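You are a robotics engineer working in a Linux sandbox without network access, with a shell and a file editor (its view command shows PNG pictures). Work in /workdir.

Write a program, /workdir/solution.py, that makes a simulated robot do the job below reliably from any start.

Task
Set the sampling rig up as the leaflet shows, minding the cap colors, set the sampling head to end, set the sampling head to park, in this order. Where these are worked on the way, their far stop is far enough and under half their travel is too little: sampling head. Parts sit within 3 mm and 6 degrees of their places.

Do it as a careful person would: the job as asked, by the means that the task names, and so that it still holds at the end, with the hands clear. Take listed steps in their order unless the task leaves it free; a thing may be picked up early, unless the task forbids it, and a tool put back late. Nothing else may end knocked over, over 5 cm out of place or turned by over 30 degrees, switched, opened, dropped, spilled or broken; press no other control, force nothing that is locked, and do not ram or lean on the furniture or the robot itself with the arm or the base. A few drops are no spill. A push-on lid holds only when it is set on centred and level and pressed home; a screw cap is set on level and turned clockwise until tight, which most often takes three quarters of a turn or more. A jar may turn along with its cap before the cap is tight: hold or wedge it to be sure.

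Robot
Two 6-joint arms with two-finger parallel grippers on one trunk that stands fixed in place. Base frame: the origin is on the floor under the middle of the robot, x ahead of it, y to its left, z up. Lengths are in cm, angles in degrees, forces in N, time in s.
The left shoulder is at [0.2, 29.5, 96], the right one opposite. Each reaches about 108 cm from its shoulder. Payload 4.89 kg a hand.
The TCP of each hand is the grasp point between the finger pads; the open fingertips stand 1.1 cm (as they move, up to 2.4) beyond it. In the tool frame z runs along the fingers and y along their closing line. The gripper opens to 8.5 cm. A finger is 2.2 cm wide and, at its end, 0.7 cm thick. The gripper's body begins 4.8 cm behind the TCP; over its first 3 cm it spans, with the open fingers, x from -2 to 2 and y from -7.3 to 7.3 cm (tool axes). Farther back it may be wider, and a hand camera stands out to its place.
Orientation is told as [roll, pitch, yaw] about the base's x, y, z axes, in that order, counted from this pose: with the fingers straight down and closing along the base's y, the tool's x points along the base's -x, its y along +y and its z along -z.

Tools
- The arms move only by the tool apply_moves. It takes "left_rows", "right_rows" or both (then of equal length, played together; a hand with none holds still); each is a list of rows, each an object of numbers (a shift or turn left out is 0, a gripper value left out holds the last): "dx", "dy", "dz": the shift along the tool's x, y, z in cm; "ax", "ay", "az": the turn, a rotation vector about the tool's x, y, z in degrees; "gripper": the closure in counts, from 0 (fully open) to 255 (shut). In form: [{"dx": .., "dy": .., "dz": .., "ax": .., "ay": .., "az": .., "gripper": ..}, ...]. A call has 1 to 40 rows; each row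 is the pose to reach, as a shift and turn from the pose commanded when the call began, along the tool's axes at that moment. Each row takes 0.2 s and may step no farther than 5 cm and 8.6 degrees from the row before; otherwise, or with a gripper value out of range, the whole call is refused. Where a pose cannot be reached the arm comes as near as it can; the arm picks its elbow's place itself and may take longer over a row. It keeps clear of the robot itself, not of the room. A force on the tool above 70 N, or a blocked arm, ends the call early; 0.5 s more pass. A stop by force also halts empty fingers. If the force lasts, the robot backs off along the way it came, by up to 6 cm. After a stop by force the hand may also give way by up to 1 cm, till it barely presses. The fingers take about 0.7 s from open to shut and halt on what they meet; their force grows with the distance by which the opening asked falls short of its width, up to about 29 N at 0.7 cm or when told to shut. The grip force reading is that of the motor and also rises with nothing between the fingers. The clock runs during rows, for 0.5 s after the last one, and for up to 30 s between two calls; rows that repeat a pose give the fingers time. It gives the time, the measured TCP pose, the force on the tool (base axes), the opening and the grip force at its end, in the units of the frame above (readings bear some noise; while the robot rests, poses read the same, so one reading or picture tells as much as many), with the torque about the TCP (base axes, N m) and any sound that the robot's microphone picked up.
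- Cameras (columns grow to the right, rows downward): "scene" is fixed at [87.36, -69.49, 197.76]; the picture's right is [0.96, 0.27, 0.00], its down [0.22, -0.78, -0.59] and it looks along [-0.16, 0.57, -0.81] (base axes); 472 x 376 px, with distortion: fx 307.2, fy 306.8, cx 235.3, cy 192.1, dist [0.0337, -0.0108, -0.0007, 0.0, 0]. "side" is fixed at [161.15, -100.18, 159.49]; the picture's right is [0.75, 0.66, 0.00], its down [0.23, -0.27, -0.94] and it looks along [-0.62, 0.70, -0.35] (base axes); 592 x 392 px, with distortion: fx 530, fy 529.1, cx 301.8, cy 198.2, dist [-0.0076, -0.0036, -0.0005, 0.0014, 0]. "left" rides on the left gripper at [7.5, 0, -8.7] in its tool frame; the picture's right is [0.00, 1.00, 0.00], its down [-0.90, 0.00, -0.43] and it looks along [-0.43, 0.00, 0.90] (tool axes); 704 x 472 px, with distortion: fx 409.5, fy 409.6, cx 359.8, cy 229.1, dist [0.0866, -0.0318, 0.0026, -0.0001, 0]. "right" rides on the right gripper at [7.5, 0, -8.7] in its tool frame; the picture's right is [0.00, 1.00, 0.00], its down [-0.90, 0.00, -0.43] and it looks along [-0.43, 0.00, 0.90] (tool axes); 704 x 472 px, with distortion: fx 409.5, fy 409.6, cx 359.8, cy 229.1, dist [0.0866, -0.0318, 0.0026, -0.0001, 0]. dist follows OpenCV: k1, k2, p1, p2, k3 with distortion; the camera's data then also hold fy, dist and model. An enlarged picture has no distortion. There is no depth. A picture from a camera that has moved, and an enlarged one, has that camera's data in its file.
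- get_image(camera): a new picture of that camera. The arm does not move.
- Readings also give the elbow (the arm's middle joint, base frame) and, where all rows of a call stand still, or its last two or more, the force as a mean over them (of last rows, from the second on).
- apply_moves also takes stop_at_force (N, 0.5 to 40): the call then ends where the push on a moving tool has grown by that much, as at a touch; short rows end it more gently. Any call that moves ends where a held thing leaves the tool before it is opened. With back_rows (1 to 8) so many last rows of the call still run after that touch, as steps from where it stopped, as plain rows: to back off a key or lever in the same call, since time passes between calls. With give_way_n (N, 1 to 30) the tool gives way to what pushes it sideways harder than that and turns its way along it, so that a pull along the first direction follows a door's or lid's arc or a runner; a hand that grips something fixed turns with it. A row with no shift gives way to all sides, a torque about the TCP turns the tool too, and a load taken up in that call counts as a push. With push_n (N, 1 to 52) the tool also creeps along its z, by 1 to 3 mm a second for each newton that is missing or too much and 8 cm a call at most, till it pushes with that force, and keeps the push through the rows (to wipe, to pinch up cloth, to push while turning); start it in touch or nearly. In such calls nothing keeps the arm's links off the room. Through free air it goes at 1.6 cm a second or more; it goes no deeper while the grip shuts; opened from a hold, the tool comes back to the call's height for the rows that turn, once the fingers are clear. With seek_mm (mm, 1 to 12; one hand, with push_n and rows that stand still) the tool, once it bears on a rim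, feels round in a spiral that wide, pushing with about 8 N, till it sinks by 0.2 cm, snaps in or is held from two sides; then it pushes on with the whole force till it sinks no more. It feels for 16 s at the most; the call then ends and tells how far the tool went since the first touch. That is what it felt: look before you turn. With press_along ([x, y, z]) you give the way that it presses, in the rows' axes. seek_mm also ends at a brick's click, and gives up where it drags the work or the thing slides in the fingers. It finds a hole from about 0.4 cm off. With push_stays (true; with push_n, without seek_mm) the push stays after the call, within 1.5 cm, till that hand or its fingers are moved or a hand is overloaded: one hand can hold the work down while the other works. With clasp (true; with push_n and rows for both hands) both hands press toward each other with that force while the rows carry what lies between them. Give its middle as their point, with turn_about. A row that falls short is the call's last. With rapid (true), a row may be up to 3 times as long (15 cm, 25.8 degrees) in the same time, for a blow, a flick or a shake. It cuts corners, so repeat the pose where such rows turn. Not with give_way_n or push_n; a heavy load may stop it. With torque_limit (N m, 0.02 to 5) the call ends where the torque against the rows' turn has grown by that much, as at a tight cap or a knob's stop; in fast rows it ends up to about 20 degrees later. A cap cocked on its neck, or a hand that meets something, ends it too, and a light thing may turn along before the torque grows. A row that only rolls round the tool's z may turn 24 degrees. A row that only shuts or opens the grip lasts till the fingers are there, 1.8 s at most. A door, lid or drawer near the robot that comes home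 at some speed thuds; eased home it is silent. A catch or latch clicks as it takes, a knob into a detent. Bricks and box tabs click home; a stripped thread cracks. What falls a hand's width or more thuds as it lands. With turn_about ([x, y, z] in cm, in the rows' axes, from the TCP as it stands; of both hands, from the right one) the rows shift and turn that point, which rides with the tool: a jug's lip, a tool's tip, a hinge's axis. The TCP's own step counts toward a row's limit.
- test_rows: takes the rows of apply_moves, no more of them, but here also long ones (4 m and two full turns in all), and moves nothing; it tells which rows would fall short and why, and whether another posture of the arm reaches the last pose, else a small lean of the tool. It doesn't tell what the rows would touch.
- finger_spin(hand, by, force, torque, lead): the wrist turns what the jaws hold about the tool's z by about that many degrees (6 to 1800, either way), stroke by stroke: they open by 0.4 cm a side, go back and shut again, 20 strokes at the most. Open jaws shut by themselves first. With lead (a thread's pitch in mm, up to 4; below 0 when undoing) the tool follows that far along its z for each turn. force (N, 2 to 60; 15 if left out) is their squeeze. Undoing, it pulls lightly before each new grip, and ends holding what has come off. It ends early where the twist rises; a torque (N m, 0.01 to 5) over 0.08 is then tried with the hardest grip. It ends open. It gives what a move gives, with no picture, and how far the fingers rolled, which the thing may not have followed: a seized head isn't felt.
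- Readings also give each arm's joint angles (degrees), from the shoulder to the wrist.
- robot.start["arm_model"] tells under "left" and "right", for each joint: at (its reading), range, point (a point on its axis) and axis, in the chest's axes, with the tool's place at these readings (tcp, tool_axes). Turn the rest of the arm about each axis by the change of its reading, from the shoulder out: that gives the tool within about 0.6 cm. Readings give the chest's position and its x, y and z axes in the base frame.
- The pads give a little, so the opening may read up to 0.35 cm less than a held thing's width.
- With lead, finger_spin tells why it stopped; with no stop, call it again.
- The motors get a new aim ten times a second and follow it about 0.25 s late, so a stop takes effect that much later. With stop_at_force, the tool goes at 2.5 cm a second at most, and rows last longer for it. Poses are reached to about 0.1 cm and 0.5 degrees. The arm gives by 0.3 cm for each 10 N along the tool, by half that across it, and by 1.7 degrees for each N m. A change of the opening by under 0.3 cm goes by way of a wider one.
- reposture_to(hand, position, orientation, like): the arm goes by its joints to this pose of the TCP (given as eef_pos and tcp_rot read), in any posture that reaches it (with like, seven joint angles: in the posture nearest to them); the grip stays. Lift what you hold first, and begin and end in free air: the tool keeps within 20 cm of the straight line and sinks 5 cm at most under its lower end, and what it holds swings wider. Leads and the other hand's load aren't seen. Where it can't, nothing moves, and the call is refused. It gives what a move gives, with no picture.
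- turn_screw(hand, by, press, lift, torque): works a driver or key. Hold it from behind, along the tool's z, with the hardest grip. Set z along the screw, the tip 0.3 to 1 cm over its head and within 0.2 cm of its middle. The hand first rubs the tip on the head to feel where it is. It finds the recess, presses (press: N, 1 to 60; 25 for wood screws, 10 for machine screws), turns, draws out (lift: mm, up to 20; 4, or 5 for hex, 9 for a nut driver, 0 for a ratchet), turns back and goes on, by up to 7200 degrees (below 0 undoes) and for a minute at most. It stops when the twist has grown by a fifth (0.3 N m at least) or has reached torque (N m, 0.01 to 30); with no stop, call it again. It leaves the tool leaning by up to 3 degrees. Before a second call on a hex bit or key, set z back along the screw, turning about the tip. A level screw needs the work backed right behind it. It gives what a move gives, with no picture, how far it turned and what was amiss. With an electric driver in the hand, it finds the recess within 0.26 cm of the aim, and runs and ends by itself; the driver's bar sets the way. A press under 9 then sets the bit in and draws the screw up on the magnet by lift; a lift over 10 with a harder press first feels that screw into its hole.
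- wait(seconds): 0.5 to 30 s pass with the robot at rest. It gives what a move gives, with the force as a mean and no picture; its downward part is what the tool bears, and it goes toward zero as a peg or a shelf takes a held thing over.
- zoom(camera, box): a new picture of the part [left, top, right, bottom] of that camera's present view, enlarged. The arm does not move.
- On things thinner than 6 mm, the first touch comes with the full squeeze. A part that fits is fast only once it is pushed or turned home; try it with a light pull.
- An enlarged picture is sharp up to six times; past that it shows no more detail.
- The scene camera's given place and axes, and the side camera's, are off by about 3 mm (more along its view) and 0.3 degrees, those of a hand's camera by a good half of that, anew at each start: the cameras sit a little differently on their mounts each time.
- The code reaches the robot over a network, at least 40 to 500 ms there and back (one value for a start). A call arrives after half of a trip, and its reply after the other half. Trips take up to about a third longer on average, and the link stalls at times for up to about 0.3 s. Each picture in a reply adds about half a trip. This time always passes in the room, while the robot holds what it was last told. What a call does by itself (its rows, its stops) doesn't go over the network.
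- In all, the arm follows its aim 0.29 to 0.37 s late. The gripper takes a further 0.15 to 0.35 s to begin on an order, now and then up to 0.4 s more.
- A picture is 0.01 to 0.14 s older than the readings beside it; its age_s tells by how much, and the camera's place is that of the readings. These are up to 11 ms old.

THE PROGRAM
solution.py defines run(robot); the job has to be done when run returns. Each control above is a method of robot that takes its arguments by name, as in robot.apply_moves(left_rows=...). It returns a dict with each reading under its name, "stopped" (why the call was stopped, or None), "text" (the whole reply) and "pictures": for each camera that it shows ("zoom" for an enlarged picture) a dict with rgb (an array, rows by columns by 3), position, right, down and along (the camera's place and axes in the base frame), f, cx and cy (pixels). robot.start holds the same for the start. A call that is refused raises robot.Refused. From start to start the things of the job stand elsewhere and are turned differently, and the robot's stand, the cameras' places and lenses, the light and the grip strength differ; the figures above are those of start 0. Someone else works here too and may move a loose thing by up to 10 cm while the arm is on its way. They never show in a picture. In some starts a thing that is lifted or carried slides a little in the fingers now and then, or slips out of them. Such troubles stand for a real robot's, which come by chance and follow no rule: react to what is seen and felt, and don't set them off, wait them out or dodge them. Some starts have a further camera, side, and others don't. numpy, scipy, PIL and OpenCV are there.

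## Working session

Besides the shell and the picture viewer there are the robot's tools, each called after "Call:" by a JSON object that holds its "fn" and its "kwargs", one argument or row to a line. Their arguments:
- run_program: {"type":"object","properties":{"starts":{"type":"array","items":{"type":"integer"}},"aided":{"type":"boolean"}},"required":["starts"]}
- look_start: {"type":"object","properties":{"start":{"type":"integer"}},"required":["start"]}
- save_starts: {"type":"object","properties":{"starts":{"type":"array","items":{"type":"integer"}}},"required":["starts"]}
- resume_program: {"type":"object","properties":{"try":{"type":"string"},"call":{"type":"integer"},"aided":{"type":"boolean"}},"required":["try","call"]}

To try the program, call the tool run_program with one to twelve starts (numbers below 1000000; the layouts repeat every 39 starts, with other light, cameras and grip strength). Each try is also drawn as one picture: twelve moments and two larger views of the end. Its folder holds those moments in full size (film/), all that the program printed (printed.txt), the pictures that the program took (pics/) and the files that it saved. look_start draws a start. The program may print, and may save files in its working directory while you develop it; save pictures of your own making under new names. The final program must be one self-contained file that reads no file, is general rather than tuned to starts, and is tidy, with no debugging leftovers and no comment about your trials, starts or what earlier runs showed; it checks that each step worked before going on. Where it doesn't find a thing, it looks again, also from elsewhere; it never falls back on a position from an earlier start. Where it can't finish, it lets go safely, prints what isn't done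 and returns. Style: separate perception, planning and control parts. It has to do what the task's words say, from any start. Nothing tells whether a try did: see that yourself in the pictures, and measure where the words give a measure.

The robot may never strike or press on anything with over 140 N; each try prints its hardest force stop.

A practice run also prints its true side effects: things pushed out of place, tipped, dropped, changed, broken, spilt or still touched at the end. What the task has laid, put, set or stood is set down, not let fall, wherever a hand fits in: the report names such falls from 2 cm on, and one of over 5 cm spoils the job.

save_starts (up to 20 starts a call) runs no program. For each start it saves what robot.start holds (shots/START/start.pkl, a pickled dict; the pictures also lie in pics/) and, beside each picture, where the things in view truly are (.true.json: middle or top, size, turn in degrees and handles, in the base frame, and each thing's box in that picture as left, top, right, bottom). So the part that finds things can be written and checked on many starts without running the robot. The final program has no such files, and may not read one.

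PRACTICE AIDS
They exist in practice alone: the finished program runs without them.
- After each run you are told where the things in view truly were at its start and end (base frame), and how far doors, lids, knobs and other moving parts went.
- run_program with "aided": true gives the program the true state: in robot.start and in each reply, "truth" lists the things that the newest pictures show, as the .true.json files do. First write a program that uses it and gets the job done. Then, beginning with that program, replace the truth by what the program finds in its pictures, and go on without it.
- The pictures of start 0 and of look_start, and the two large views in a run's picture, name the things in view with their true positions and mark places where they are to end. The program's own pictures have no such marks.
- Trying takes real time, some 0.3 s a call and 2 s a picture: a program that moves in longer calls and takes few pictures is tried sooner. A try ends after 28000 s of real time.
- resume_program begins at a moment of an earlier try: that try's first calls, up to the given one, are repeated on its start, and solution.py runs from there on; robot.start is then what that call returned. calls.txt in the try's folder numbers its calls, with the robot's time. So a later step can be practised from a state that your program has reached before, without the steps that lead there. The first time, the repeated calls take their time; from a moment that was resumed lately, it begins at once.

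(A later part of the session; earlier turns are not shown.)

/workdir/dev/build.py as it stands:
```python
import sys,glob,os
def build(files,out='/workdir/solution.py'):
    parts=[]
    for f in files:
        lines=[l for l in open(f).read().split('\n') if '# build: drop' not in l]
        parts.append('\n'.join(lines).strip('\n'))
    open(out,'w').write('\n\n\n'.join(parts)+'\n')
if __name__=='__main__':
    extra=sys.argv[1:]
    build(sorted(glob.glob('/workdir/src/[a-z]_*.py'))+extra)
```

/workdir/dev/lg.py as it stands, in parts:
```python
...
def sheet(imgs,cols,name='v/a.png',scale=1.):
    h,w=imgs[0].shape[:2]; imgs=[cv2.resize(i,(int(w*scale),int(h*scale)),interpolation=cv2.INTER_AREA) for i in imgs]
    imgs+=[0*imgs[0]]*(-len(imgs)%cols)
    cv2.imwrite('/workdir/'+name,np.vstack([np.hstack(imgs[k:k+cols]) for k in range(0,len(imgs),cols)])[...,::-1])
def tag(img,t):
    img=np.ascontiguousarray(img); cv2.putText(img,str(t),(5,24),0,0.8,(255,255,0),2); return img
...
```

```bash
cd /workdir; cat src/g_moves.py
```

```text
from e_parts import *  # build: drop
from f_routes import *  # build: drop

# =====================================================================================
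# Planning: what is where, and how to move a part
# =====================================================================================

BACK_OFF = 6.0
OVER_RIM = 1.2
PLAY = 0.7
RELAY_COST = 7.0
CHANCE = np.random.default_rng(0)  # varies viewpoints and passing places, so that a second attempt is not like the first


@dataclass
class Seat:
    """The pose in which a part is to be left, and how deep it sits there. A passing place has no name."""
    T: np.ndarray
    depth: float = 0.0
    name: str = None


@dataclass
class World:
    """What is known of the bench. misses: tool poses at which something went wrong."""
    stage: np.ndarray
    board: np.ndarray
    travel: float = 0.0
    parts: list = field(default_factory=list)
    misses: list = field(default_factory=list)

    @property
    def head(self):
        return self.stage @ pose([0, HEAD_PARK - self.travel, HEAD_HEIGHT])

    @property
    def leaflet(self):
        return self.board @ LEAFLET_BY_BOARD

    def supports(self):
        return [BENCH.carried(self.board), BOARD.carried(self.board), PLATE.carried(self.stage)]

    def fixtures(self):
        return ([solid.carried(self.stage) for solid in GANTRY + RINGS + STOPS]
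                + [solid.carried(self.head) for solid in HEAD_SOLIDS]
                + [solid.carried(self.board) for solid in [SLEEVE, *BOARD_RACKS]]
                + [solid.carried(self.leaflet) for solid in LEAFLET_SOLIDS])

    def surroundings(self):
        return ROBOT_SOLIDS + [solid.carried(self.board) for solid in APPARATUS]

    def loose(self, *without):
        return [solid for part in self.parts if part not in without for solid in part.solids()]

    def occluders(self, *without):
        return self.supports()[1:] + self.fixtures() + self.loose(*without)

    def solids(self, *without):
        return self.supports() + self.fixtures() + self.surroundings() + self.loose(*without)

    def seated(self, name):
        return next((part for part in self.parts if part.seat == name), None)

    def riders(self):
        """The parts that sit in the head."""
        body = HEAD_BODY.carried(self.head)
        return [part for part in self.parts if any(body.distance(solid.T[:3, 3]) < 1.5 for solid in part.solids())]

    def slid(self, travel):
        """This world with the head, and all that it carries, at another place on its rail."""
        shift, riders = (self.travel - travel) * self.stage[:3, 1], self.riders()
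        parts = [Part(part.kind, shifted(part.T, shift), part.seat) if part in riders else part for part in self.parts]
        return World(self.stage, self.board, travel, parts, self.misses)

    def seat(self, name):
        """A seat by its name: "block", "well 1" to "well 5" from the PARK side, a ring's, "pocket 1" or 2, "hole"."""
        word, _, number = name.partition(" ")
        if word == "well":
            foot = [*np.add(BLOCK_SEAT, WELLS[int(number) - 1]), KINDS["block"].height - WELL_DEPTH]
            return Seat(self.stage @ pose(foot), WELL_DEPTH, name)
        if word == "pocket":
            return Seat(self.head @ pose([*POCKETS[int(number) - 1], -POCKET_DEPTH]), POCKET_DEPTH, name)
        if word == "hole":
            return Seat(self.head @ pose([*SYRINGE_HOLE, -HUB_HEIGHT]), HUB_HEIGHT, name)
        if word == "block":
            return Seat(self.stage @ pose([*BLOCK_SEAT, 0]), STOP_HEIGHT, name)
        return Seat(self.stage @ pose([*CUP_SEATS[word], 0]), RING_HEIGHT, name)

    def sleeve(self):
        return Seat(self.board @ pose([*SLEEVE.T[:2, 3], SLEEVE.T[2, 3] + SLEEVE.half[2] - HUB_HEIGHT]), HUB_HEIGHT)

    def in_the_way(self, part, seat):
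        """The other parts that stand in this one, or where it has to come down to its seat."""
        way = Body(load_balls(part.kind)), line(seat.T, shifted(seat.T, (seat.depth + OVER_RIM) * UP))
        return [other for other in self.parts if other is not part and other.kind.name != "block"
                and (way[0].clearance(way[1], other.solids(), 1.0).min() < -0.1 and not other.seat
                     or part.kind.name == "block" and part.solids()[0].distance(other.T[:3, 3]) < -0.3)]

    def level_under(self, points):
        """The height of the bench, board or plate at each place."""
        level = np.full(points.shape[:-1], self.board[2, 3])
        for solid in self.supports()[1:]:
            top = solid.T[2, 3] + solid.half[2]
            level = np.where(solid.distance(points * [1, 1, 0] + top * UP) < 0.01, top, level)
        return level

    def free_places(self, part, attitude):
        """The poses in which a part turned like this can rest on a level place, and how much room it has in each."""
        balls = carry_balls(pose(R=attitude), load_balls(part.kind))
        corners = np.vstack([section.corners() for section in part.kind.sections]) @ attitude.T
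        foot = np.append((attitude @ part.kind.middle)[:2], corners[:, 2].min())
        x, y = CHANCE.uniform(0, 1.5, 2)
        grid = apply(self.board, lattice(np.arange(x - 11.5, 16, 1.5), np.arange(y - 19, 56, 1.5), [0])[:, :3])
        grid[:, 2] = self.level_under(grid)
        rims = grid[:, None] + ((corners[::3] - foot)[:, None] + circle(0.8, 0, count=4)).reshape(-1, 3)
        grid = grid[(np.ptp(self.level_under(rims), axis=1) == 0) & (WORK_TOP.carried(self.board).distance(rims).max(axis=1) < 0)]
        reserved = box("block seat", (-2, 2), (-7.5, 7.5), (0, 3)).carried(self.seat("block").T)
        solids = self.fixtures() + self.surroundings() + self.loose(part) + [reserved, PLUG.carried(self.board)]
        room = Body(balls).clearance(pose((grid - foot)[:, None] + np.outer([0, 6], UP)), solids, 5.0).min(axis=1)
        for step in self.supports()[1:]:
            beside = grid[:, 2] < step.T[2, 3]
            room[beside] = np.minimum(room[beside], Body(balls).clearance(pose(grid[beside] - foot), [step], 5.0) + 1.0)
        overhead = np.min([solid.distance(grid + 15 * UP) for solid in solids], axis=0)
        return pose(grid - foot, attitude)[room > 1.2], np.minimum(room, overhead - 5)[room > 1.2]


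def sits_in(part, seat):
    """Whether a part is at a seat, to well within what the task allows."""
    return np.linalg.norm(part.middle - apply(seat.T, part.kind.middle)) < 0.27 and angle_between(part.T[:3, 2], UP) < 6


def centred(kind, held):
    """A part's pose in tool axes once the pads have squared it up between them."""
    line_of_pads = np.array([0.0, 1.0, 0.0])
    z = unit(held[:3, 2] * [1, 0, 1])
    x = line_of_pads * np.sign(held[1, 0]) if kind.name == "block" else held[:3, 0]
    centre = apply(held, kind.middle) * [1, 0, 1]
    return frame_along(centre - kind.height / 2 * z, z, x)


def seating(seat, near, held, kind):
    """The tool pose next to a given one that puts a part held like this at the seat's pose."""
    now = near @ held
    x = seat[:3, 0] * np.sign(dot(seat[:3, 0], now[:3, 0])) if kind.name == "block" else now[:3, 0]
    return frame_along(seat[:3, 3], seat[:3, 2], x) @ inverse(held)


def load_balls(kind):
    """Balls that cover a part, in its own axes."""
    if kind.name == "block":
        return np.vstack([lattice([-0.8, 0.8], np.linspace(-6.3, 6.3, 9), [1.3], 1.3), lattice([-2, 2], [-7.5, 7.5], [0, 2.6])])
    return np.vstack([beads(s.T[:3, 3] - (s.half[2] - 0.5 * s.half[0]) * UP, s.T[:3, 3] + (s.half[2] - 0.5 * s.half[0]) * UP,
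                            s.half[0], 0.8) for s in kind.sections if s.name not in OPENINGS])


def grasp_pose(kind, tilt, low, reach):
    """The tool's pose in the part's axes, leaning by tilt about its closing line.

    The pads' corners come down to the height low, and at most as far as reach beyond the part's axis.
    """
    sine, cosine = abs(np.sin(np.radians(tilt))), abs(np.cos(np.radians(tilt)))
    across, height = min(1.2 * sine, reach - PAD_HALF * cosine), low + PAD_HALF * sine
    R = turn([0, tilt, 0]) @ TOOL_DOWN
    pad_end = np.array([-np.sign(tilt) * across, 0, height if abs(tilt) <= 90 else kind.height - height])
    return pose(pad_end - fingertip(kind.width) * R[:, 2], R)


def pad_cover(kind, grasp):
    """How far inside the pads' edges the part's axis comes in a grasp."""
    x, _, z = apply(inverse(grasp), np.outer(np.linspace(0.15, kind.height - 0.15, 40), UP)).T
    return np.minimum(PAD_HALF - np.abs(x), fingertip(kind.width) - z).max()


@cache
def grasps_of(name):
    """The grasps of a kind of part (or of the knob), and how much each is to be avoided."""
    kind, options = {**KINDS, "knob": KNOB_KIND}[name], []
    tilts = [0] + [sign * tilt for tilt in (15, 30, 45, 60, 75, 89, 91, 105, 120, 135) for sign in (1, -1)]
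    reaches = sorted({3.0, kind.width / 2 - 0.25, 0.5}, reverse=True) if name != "syringe" else [3.0, 1.2]
    for tilt, (rank, low), reach in itertools.product(tilts, enumerate(kind.grip_heights), reaches):
        T, cost = grasp_pose(kind, tilt, low, reach), 0.5 * rank + 0.5 * reaches.index(reach) + 0.3 * (tilt < 0)
        if reach < 3 and (abs(tilt) < 40 or name in ("block", "knob") or np.allclose(T, options[-1][0])) or pad_cover(kind, T) < 0.25:
            continue
        if name != "block":
            options.append((T, cost))
        elif abs(tilt) < 50:
            options += [(pose([0, along, 0], turn([0, 0, 90])) @ T, cost + abs(along)) for along in (0, -1.5, 1.5, -3, 3)]
    return np.array([T for T, _ in options]), np.array([cost for _, cost in options])


def backed_off(T, distance=BACK_OFF):
    return shifted(T, -distance * T[..., :3, 2])


def lift_for(part):
    """How far a part has to rise to be free of any holder."""
    return HUB_HEIGHT + 1.8 if part.kind.name == "syringe" and part.T[2, 2] > 0.8 else 4.0


@cache
def gripping_hand(width, play):
    """The hand as it comes to a part of this width, with the pads where they will be once shut on it."""
    balls = np.vstack([finger_balls(width + play), pad_balls(width - 0.1), HAND_BODY])
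    balls[balls[:, 3] > 0, 3] += 0.4
    return Body(balls)


class Dock:
    """The ways in which one hand can hold a part at one place: a cost for each grasp and spin about the part's axis."""

    def __init__(self, kinematics, world, kind, T, lift, grasps, without=(), least_room=0.1):
        self.width, self.lift, self.least_room = kind.width, lift, least_room
        self.space = Space(kinematics, world.solids(*without))
        self.groups = [[s] for s in world.supports()] + [
            [s for s in world.fixtures() + world.surroundings() if s.name != kind.name], world.loose(*without)]
        if kind.name != "block":
            T = frame_along(T[:3, 3], T[:3, 2], -UP if abs(T[2, 2]) < 0.99 else world.stage[:3, 0])
        spins = np.arange(0, 360, 180.0 if kind.name == "block" else 10.0)
        self.tools = T @ pose(R=turn(spins[:, None] * UP)) @ grasps[:, None]
        self.cost = np.full(self.tools.shape[:2], np.inf)
        self.checked = np.zeros(self.cost.shape, bool)
        ends = np.stack([self.tools, backed_off(self.tools), shifted(self.tools, lift * UP)])
        reach = kinematics.solve(ends)[2].min(axis=0)
        ok = (reach > 0) & (self.tools[..., 2, 2] < 0.05)
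        lean = angle_between(self.tools[..., :3, 2], -UP) / 45
        stretch = np.maximum(4 - reach, 0) if kind.name == "syringe" else 0.3 * np.maximum(3 - reach, 0)
        self.extra = stretch + 0.6 * lean**2 + 0.25 * lean**4
        for miss in world.misses:
            alike = np.linalg.norm(self.tools[..., :3, 3] - miss[:3, 3], axis=-1) < 1.0
            self.extra += 3.0 * alike * (np.abs(dot(self.tools[..., :3, 1], miss[:3, 1])) > 0.93)
        plug = PLUG.carried(world.board)
        self.extra += 1.0 * (plug.distance(self.tools[..., :3, 3] + 2.4 * self.tools[..., :3, 2]) < 0.5 * kind.width + 0.8)
        self.cost[ok] = self.extra[ok] + self.crowding(self.tools[ok][:, None])

    def crowding(self, paths, play=PLAY):
        """The cost of how near the hand comes to things along each path."""
        total = np.zeros(len(paths))
        for group in self.groups:
            ok = np.isfinite(total)
            room = gripping_hand(self.width, play).clearance(paths[ok], group, 0.7).min(axis=-1)
            total[ok] += np.where(room < self.least_room, np.inf, 3 * ((0.7 - room) / 0.6) ** 2)
        return total

    def best(self, grasp):
        """The best spin for this grasp, checked along the hand's way in and out."""
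        while True:
            at = grasp, np.argmin(self.cost[grasp])
            if self.checked[at] or np.isinf(self.cost[at]):
                return at
            T = self.tools[at]
            path = np.concatenate([line(backed_off(T), T, 0.8), line(T, shifted(T, self.lift * UP), 0.8)])
            jump = np.abs(np.diff(self.space.kinematics.solve(path)[0], axis=0)).max()
            free = jump < 30 and self.space.arm_room(path[::2]).min() > 0
            self.cost[at] = self.extra[at] + self.crowding(path[None])[0] if free else np.inf
            self.checked[at] = True

    def opening(self, T):
        """The widest useful opening with which to come to a tool pose."""
        path = line(backed_off(T), T, 0.8)[None]
        least = self.crowding(path)[0]
        return self.width + next(play for play in (2.0, 1.5, 1.1, PLAY) if self.crowding(path, play)[0] <= least + 0.4)


@dataclass
class Move:
    """One hand takes a part at the tool pose pick, coming with this opening, and leaves it at a seat."""
    side: str
    part: Part
    seat: Seat
    pick: np.ndarray
    place: np.ndarray
    opening: float
    cost: float


class Planner:
    """Chooses hands and grasps, and passing places where a part cannot go straight to its seat."""

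    def __init__(self, kinematics, world):
        self.kinematics, self.world = kinematics, world

    def docks(self, kind, T, lift, without):
        return {side: Dock(kinematics, self.world, kind, T, lift, grasps_of(kind.name)[0], without)
                for side, kinematics in self.kinematics.items()}

    def join(self, part, seat, picks, places):
        """The cheapest move between two sets of docks; None if no grasp suits both."""
        moves = []
        for side in self.kinematics:
            pick, place = picks[side], places[side]
            while True:
                total = grasps_of(part.kind.name)[1] + pick.cost.min(axis=1) + place.cost.min(axis=1)
                grasp = np.argmin(total)
                if np.isinf(total[grasp]):
                    break
                a, b = pick.best(grasp), place.best(grasp)
                if grasps_of(part.kind.name)[1][grasp] + pick.cost[a] + place.cost[b] <= total[grasp]:
                    moves.append(Move(side, part, seat, pick.tools[a], place.tools[b], pick.opening(pick.tools[a]), total[grasp]))
                    break
        return min(moves, key=lambda move: move.cost, default=None)

    def resting_places(self, part, attitude, toward, count):
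        """Places at which to leave a part turned like this, well apart and best first."""
        poses, room = self.world.free_places(part, attitude)
        spots = apply(poses, part.kind.middle)
        spans = [np.linalg.norm(spots - kinematics.base, axis=1) for kinematics in self.kinematics.values()]
        near_edge = np.maximum(-7 - apply(inverse(self.world.board), spots)[:, 0], 0)
        badness = (2 * np.maximum(4.5 - room, 0) + 0.3 * np.maximum(np.max(spans, axis=0) - 78, 0) + 0.3 * near_edge
                   + 0.05 * (np.linalg.norm(spots - part.middle, axis=1) + np.linalg.norm(spots - toward, axis=1))
                   + CHANCE.uniform(0, 1, len(spots)))
        chosen = []
        for k in np.argsort(badness):
            if len(chosen) < count and all(np.linalg.norm(spots[k] - other) > 7 for other in [*spots[chosen], part.middle]):
                chosen.append(k)
        return [Seat(T) for T in poses[chosen]]

    def passing_places(self, part, toward):
        """Places at which to leave a part for a while, best first. One that does not stand may be laid on its side."""
        name, stands = part.kind.name, part.T[2, 2] > 0.7
        if name == "block":
            yaws = azimuth_of(part.T[:3, 0]), azimuth_of(self.world.stage[:3, 0])
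            return [seat for yaw in yaws for seat in self.resting_places(part, turn(yaw * UP), toward, 4)]
        upright = [] if name == "syringe" else self.resting_places(part, np.eye(3), toward, 8)
        if stands and upright:
            return upright
        lying = [self.resting_places(part, frame_along(0 * UP, axis)[:3, :3], toward, 3)
                 for axis in heading(azimuth_of(part.middle) + CHANCE.normal([145, 215, 180, 105, 255], 10))]
        lying = [seat for rank in itertools.zip_longest(*lying) for seat in rank if seat]
        return [self.world.sleeve()] * (name == "syringe") + lying[:5] + upright[:3] + lying[5:] + upright[3:]

    def first_move(self, part, seat, ignored=()):
        """The first move that brings a part toward its seat, with the cost of all of them; None if there is none."""
        kind, without = part.kind, (part, *ignored)
        picks = self.docks(kind, part.T, lift_for(part), without)
        if all(np.isinf(dock.cost).all() for dock in picks.values()):
            return None
        places = self.docks(kind, seat.T, seat.depth + OVER_RIM, without)
        best = self.join(part, seat, picks, places)
        if best and best.cost < RELAY_COST + 2 or kind.name == "syringe" and part.T[2, 2] > 0.9:
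            return best
        for tried, stop in enumerate(self.passing_places(part, seat.T[:3, 3])):
            if best and best.cost < RELAY_COST + 2 + tried:
                break
            between = self.docks(kind, stop.T, stop.depth + 4.0, without)
            first = self.join(part, stop, picks, between)
            second = first and self.join(part, seat, between, places)
            if second or first and part.T[2, 2] < 0.7:
                first.cost += RELAY_COST + (second.cost if second else 20)
                best = min(first, best or first, key=lambda move: move.cost)
        return best

    def move_aside(self, part, away_from):
        """A move that takes a part to a passing place well away from a point; None if there is none."""
        picks = self.docks(part.kind, part.T, lift_for(part), [part])
        for stop in self.passing_places(part, part.middle):
            if np.linalg.norm(stop.T[:3, 3] - away_from) > 10:
                move = self.join(part, stop, picks, self.docks(part.kind, stop.T, stop.depth + 4.0, [part]))
                if move:
                    return move
        return None

    def clearing_move(self, part, seat):
        """A move that takes away a neighbour which hinders the hand; None if none would help."""
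        neighbours = [other for other in self.world.parts
                      if other is not part and not other.seat and other.kind.name not in ("block", "syringe")
                      and min(solid.distance(other.middle) for solid in part.solids()) < 9]
        options = []
        for ignored in [[other] for other in neighbours] + [neighbours] * (len(neighbours) > 1):
            then = (len(ignored) == 1 or not options) and self.first_move(part, seat, ignored)
            ignored = sorted(ignored, key=lambda other: np.linalg.norm(other.middle - part.middle))
            move = then and next(filter(None, (self.move_aside(other, part.middle) for other in ignored)), None)
            if move:
                move.cost += RELAY_COST * len(ignored) + then.cost
                options.append(move)
        return min(options, key=lambda move: move.cost, default=None)

    def next_move(self, part, seat):
        """The move to make next so that a part gets to its seat; None if there is none."""
        for other in self.world.in_the_way(part, seat):
            return self.move_aside(other, seat.T[:3, 3])
        move = self.first_move(part, seat)
        if move and move.cost < 18:
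            return move
        return min(filter(None, (move, self.clearing_move(part, seat))), key=lambda m: m.cost, default=None)

    def placing(self, side, part, held, seat, near):
        """The tool pose that seats a part held like this (its pose in tool axes), near a given one; None if there is none."""
        dock = Dock(self.kinematics[side], self.world, part.kind, seat.T, seat.depth + OVER_RIM, inverse(held)[None], [part], -0.08)
        dock.extra += np.linalg.norm(turn_of(near[:3, :3].T @ dock.tools[0, :, :3, :3]), axis=-1) / 60
        dock.cost += dock.extra
        at = dock.best(0)
        return dock.tools[at] if np.isfinite(dock.cost[at]) else None

    def slide(self, goal):
        """The hand, the grip on the knob and the opening that take the head farthest toward a travel, and how far."""
        grasps, dislike = grasps_of("knob")
        count = int(abs(goal - self.world.travel) / 4) + 2
        options = []
        for side, kinematics in self.kinematics.items():
            worst = None
            for reached, travel in enumerate(np.linspace(self.world.travel, goal, count)):
                world = self.world.slid(travel)
                dock = Dock(kinematics, world, KNOB_KIND, world.head @ KNOB_FOOT, 0.0, grasps)
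                first = dock if worst is None else first
                worst = dock.cost if worst is None else np.maximum(worst, dock.cost)
                cost = worst + dislike[:, None] + 2 * np.abs(dot(dock.tools[..., :3, 1], world.stage[:3, 0]))
                for at in zip(*np.unravel_index(np.argsort(cost, axis=None)[:20], cost.shape)):
                    a, b = first.tools[at], dock.tools[at]
                    path = np.concatenate([line(backed_off(a), a), line(a, b), line(b, backed_off(b))])
                    smooth = np.abs(np.diff(kinematics.solve(path)[0], axis=0)).max() < 30
                    if reached and np.isfinite(cost[at]) and smooth and dock.space.arm_room(path).min() > 0:
                        options.append((cost[at] - 10 * reached, side, a, first, travel))
                        break
        if not options:
            return None
        _, side, grip, dock, travel = min(options, key=lambda option: option[0])
        return side, grip, dock.opening(grip), travel
```

```bash
cd /workdir/dev; (python3 label2.py $(ls ../runs | grep '^028_' | head -4) & python3 label2.py $(ls ../runs | grep '^028_' | tail -4); wait) | tr '\n' ' '; ls ../data/set | grep -c _h; cat ../src/f_routes.py
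```

```text
028_start5002 193 028_start5031 262 028_start5006 279 028_start5044 342 028_start5017 285 028_start5047 237 028_start5024 236 028_start5051 214 512
from c_views import *  # build: drop

# =====================================================================================
# Planning: free space, routes and viewpoints
# =====================================================================================


def carry_balls(T, balls):
    return np.column_stack([apply(T, balls[:, :3]), balls[:, 3]])


def clearance(balls, solids, far):
    """For each set of balls (..., n, 4): its least distance from the solids, or far if that is more."""
    least = np.full(balls.shape[:-1], far)
    if least.size:
        low, high = balls[..., :3].reshape(-1, 3).min(axis=0), balls[..., :3].reshape(-1, 3).max(axis=0)
        for solid in solids:
            if solid.distance((low + high) / 2) < np.linalg.norm(high - low) / 2 + balls[..., 3].max() + far:
                least = np.minimum(least, solid.distance(balls[..., :3]) - balls[..., 3])
    return least.min(axis=-1)


class Body:
    """Balls that move as one, sorted into bunches so that those far from a solid can be passed over."""

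    def __init__(self, balls):
        bunches = [balls]
        while len(bunches[0]) > 20:
            bunches = [half for b in bunches
                       for half in np.array_split(b[np.argsort(b[:, np.ptp(b[:, :3], axis=0).argmax()])], 2)]
        self.bunches = np.array([np.resize(bunch, bunches[0].shape) for bunch in bunches])
        self.middles = self.bunches[..., :3].mean(axis=1)
        self.extents = (np.linalg.norm(self.bunches[..., :3] - self.middles[:, None], axis=-1) + self.bunches[..., 3]).max(axis=1)
        self.middle = self.middles.mean(axis=0)
        self.extent = (np.linalg.norm(self.middles - self.middle, axis=1) + self.extents).max()

    def clearance(self, T, solids, far):
        """For each pose: the least distance from the solids, or far if that is more."""
        shape, T = T.shape[:-2], T.reshape(-1, 4, 4)
        least, middle, middles = np.full(len(T), far), apply(T, self.middle), apply(T, self.middles)
        for solid in solids:
            near = np.flatnonzero(solid.distance(middle) - self.extent < least)
            if len(near):
                at, bunch = np.nonzero(solid.distance(middles[near]) - self.extents < least[near, None])
                balls = self.bunches[bunch]
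                gaps = solid.distance(apply(T[near[at]], balls[..., :3])) - balls[..., 3]
                np.minimum.at(least, near[at], gaps.min(axis=1))
        return least.reshape(shape)


def line(a, b, step=1.5, turn_step=5.0):
    """Poses along the straight way from a to b, both included."""
    twist = turn_of(b[:3, :3] @ a[:3, :3].T)
    count = int(np.ceil(max(np.linalg.norm(b[:3, 3] - a[:3, 3]) / step, np.linalg.norm(twist) / turn_step, 1)))
    share = np.linspace(0, 1, count + 1)[:, None]
    return pose(a[:3, 3] * (1 - share) + b[:3, 3] * share, turn(share * twist) @ a[:3, :3])


@dataclass
class Space:
    """What one arm has to keep clear of. gaps: the openings it goes with; load: balls that cover what it holds."""
    kinematics: Kinematics
    solids: list
    gaps: tuple = (FULL_GAP,)
    load: np.ndarray = field(default_factory=lambda: np.zeros((0, 4)))

    def __post_init__(self):
        self.solids = self.solids + waiting_arm(-np.sign(self.kinematics.base[1]))

    def arm_room(self, T):
        """Room that the arm's links have at tool poses T (< 0: out of reach or too near something)."""
        _, chain, room = self.kinematics.solve(T)
        ok = room > 0
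        room[ok] = np.minimum(room[ok], clearance(link_balls(chain[ok]), self.solids, 6.0) - 0.7)
        return room

    @cached_property
    def hand(self):
        between = [beads((0, -gap / 2, z), (0, gap / 2, z), PAD_HALF, 1.2) for gap in self.gaps
                   for z in fingertip(gap) - np.array([PAD_HALF, 3.2])]
        return Body(np.vstack([*map(finger_balls, self.gaps), *between, HAND_BODY, self.load]))

    def hand_room(self, T, far):
        return self.hand.clearance(T, self.solids, far)

    def allows(self, path, margin):
        """Whether a path keeps the margin, which may taper to the room there is at its two ends."""
        q = self.kinematics.solve(path)[0]
        arm = self.arm_room(path)
        if np.abs(np.diff(q, axis=0)).max(initial=0) > 30 or arm.min() < min(0.0, arm[0] - 0.2):
            return False
        hand = self.hand_room(path, margin)
        run = np.concatenate([[0], np.cumsum(np.linalg.norm(np.diff(path[:, :3, 3], axis=0), axis=1))])
        taper = np.minimum(hand[0] + 0.2 * np.maximum(run - 5, 0), hand[-1] + 0.2 * np.maximum(run[-1] - run - 5, 0))
        return bool(np.all(hand >= np.minimum(margin, taper - 0.1) - 1e-6))

    def sidestep(self, T, margin):
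        """The way from T to the nearest pose from which the hand can rise past everything."""
        steps = [reach * heading(azimuth) + rise * UP
                 for reach, rise in ((1.5, 1), (3, 1.5), (6, 2), (3, -0.3)) for azimuth in range(0, 360, 45)]
        for step in [0 * UP, *steps]:
            aside = shifted(T, step)
            rise = line(aside, shifted(aside, 16 * UP))
            rise = rise[np.cumprod(self.kinematics.solve(rise)[2] > 0) > 0]
            if len(rise) > 2 and self.allows(np.concatenate([line(T, aside, 0.7), rise[1:]]), margin):
                return line(T, aside, 0.7) if step.any() else T[None]
        return T[None]

    def escapes(self, T, margin):
        """A few longer ways out from T, to the roomiest places around it."""
        knee = shifted(T, 1.5 * UP)
        ways = [np.concatenate([line(T, knee), line(knee, shifted(T, reach * heading(azimuth) + rise * UP))[1:]])
                for reach, rise in ((8, 3), (15, 3), (15, 9)) for azimuth in range(0, 360, 30)]
        ends = np.array([way[-1] for way in ways])
        order = np.argsort(-self.hand_room(ends, 8.0) - self.arm_room(ends))
        return itertools.islice((ways[k] for k in order if self.allows(ways[k], margin)), 3)

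    def swing(self, a, b):
        """Poses from a to b with all joints moving evenly."""
        qa, qb = self.kinematics.solve(np.stack([a, b]))[0]
        path = self.kinematics.forward(np.linspace(qa, qb, int(np.abs(qb - qa)[:3].sum() / 1.5 + np.abs(qb - qa).max() / 4) + 2))
        path[0], path[-1] = a, b
        return path

    def way_out(self, start, height):
        """A path carried on till it is at least this high, straight up or drawing back toward the shoulder."""
        T = start[-1]
        rise = max(height - T[2, 3], 0.0)
        inward = unit((self.kinematics.base - T[:3, 3]) * [1, 1, 0])
        for back in (0, 5, 10, 16):
            top = shifted(T, rise * UP + back * inward)
            if self.kinematics.solve(top)[2] > 0:
                knee = shifted(T, min(rise, 3.0) * UP)
                return np.concatenate([start, line(T, knee)[1:], line(knee, top)[1:]])
        return None

    def route(self, a, b, floor):
        """A free path between two tool poses, with as wide a margin as may be; None if there is none."""
        def ends():
            for margin in (2.5, 1.5, 0.6):
                start, end = self.sidestep(a, margin), self.sidestep(b, margin)
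                yield start, end, margin
            yield from ((way, end, margin) for way in self.escapes(a, margin))
            yield from ((start, way, margin) for way in self.escapes(b, margin))

        return next((path for path in (self.link(*choice, floor) for choice in ends()) if path is not None), None)

    def link(self, start, end, margin, floor):
        """A free path that begins along one short one and ends back along another, as low as may be; None if there is none."""
        tried = set()
        for height in floor + np.array([0, 9, 12, 16, 21, 26, 31, 37, 44]):
            key = (max(height, start[-1, 2, 3]), max(height, end[-1, 2, 3]))
            rise, fall = self.way_out(start, height), self.way_out(end, height)
            if key in tried or rise is None or fall is None:
                continue
            tried.add(key)
            for middle in (line(rise[-1], fall[-1]), self.swing(rise[-1], fall[-1])):
                path = np.concatenate([rise, middle[1:], fall[-2::-1]])
                if self.allows(path, margin):
                    return path
        return self.detour(start, end, margin, floor)

    def detour(self, start, end, margin, floor):
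        """A link by way of poses drawn in toward the shoulder."""
        for height, reach in itertools.product((12, 22, 32, 40), (42, 52, 34)):
            rise, fall = self.way_out(start, floor + height), self.way_out(end, floor + height)
            if rise is None or fall is None:
                continue
            legs = [rise]
            for top in (rise[-1], fall[-1]):
                out = unit((top[:3, 3] - self.kinematics.base) * [1, 1, 0])
                drawn_in = pose(self.kinematics.base * [1, 1, 0] + reach * out + (floor + 36) * UP,
                                frame_along((0, 0, 0), -UP, top[:3, 0])[:3, :3])
                legs.append(self.swing(legs[-1][-1], drawn_in)[1:])
            path = np.concatenate(legs + [self.swing(legs[-1][-1], fall[-1])[1:], fall[-2::-1]])
            if self.allows(path, margin):
                return path
        return None


def tool_poses_facing(target, distances, tilts, azimuths, rolls=(0,), above=0.0):
    """Tool poses whose camera faces the target, tilted from straight down toward each azimuth.

    above: by how many degrees the target is to appear above the middle of the picture.
    """
    distance, tilt, azimuth, roll = np.array(list(itertools.product(distances, tilts, azimuths, rolls)), float).T
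    R = (turn(azimuth[:, None] * UP) @ turn(tilt[:, None] * [0, -1, 0]) @ turn([180, 0, 0]) @ turn([0, 0, -90])
         @ turn(roll[:, None] * UP))
    return pose(target - distance[:, None] * R[:, :, 2], R @ turn([-above, 0, 0])) @ inverse(CAMERA_MOUNT)


def hidden(cameras, points, solids):
    """For each pose of a hand's camera, the share of the points that lie behind solids, by the fingers or out of the picture."""
    eyes, local = cameras[:, :3, 3], apply(inverse(cameras), points)
    across, down = local[..., 0] / local[..., 2], local[..., 1] / local[..., 2]
    covered = (np.abs(across) > 0.8) | (down < -0.52) | (down > 0.05)
    for k, point in enumerate(points):
        rays, lengths = unit(eyes - point), np.linalg.norm(eyes - point, axis=1)
        for solid in solids:
            if solid.distance(point) > 0:
                covered[:, k] |= solid.entry(point, rays) < lengths
    return covered.mean(axis=1)


def viewpoints(space, now, points, occluders, distance, tilt, axis, earlier):
    """Tool poses, with costs, for a picture of the points from about this distance and tilt to an axis, unlike the earlier."""
    target = points.mean(axis=0)
    tools = tool_poses_facing(target, distance * np.array([1, 1.25, 1.6]), range(2, 63, 12), range(0, 360, 20), (-35, 0, 35), 10)
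    tools = tools[space.arm_room(tools) > 0.3]
    tools = tools[space.hand_room(tools, 3.0) > 2.5]
    eyes = (tools @ CAMERA_MOUNT)[:, :3, 3]
    joints = space.kinematics.solve(np.concatenate([now[None], tools]))[0]
    cost = (np.abs(angle_between(eyes - target, axis) - tilt) / 15 + 3 * (np.linalg.norm(eyes - target, axis=1) / distance - 1)
            + np.abs(joints[1:] - joints[0]).max(axis=1) / 120 + 8 * hidden(tools @ CAMERA_MOUNT, points, occluders))
    for view in earlier:
        if view.inside(view.project(target)):
            cost += 3 * np.maximum(1 - angle_between(eyes - target, view.eye - target) / 35, 0)
    order = np.argsort(cost)[:4]
    return list(zip(cost[order], tools[order]))
```

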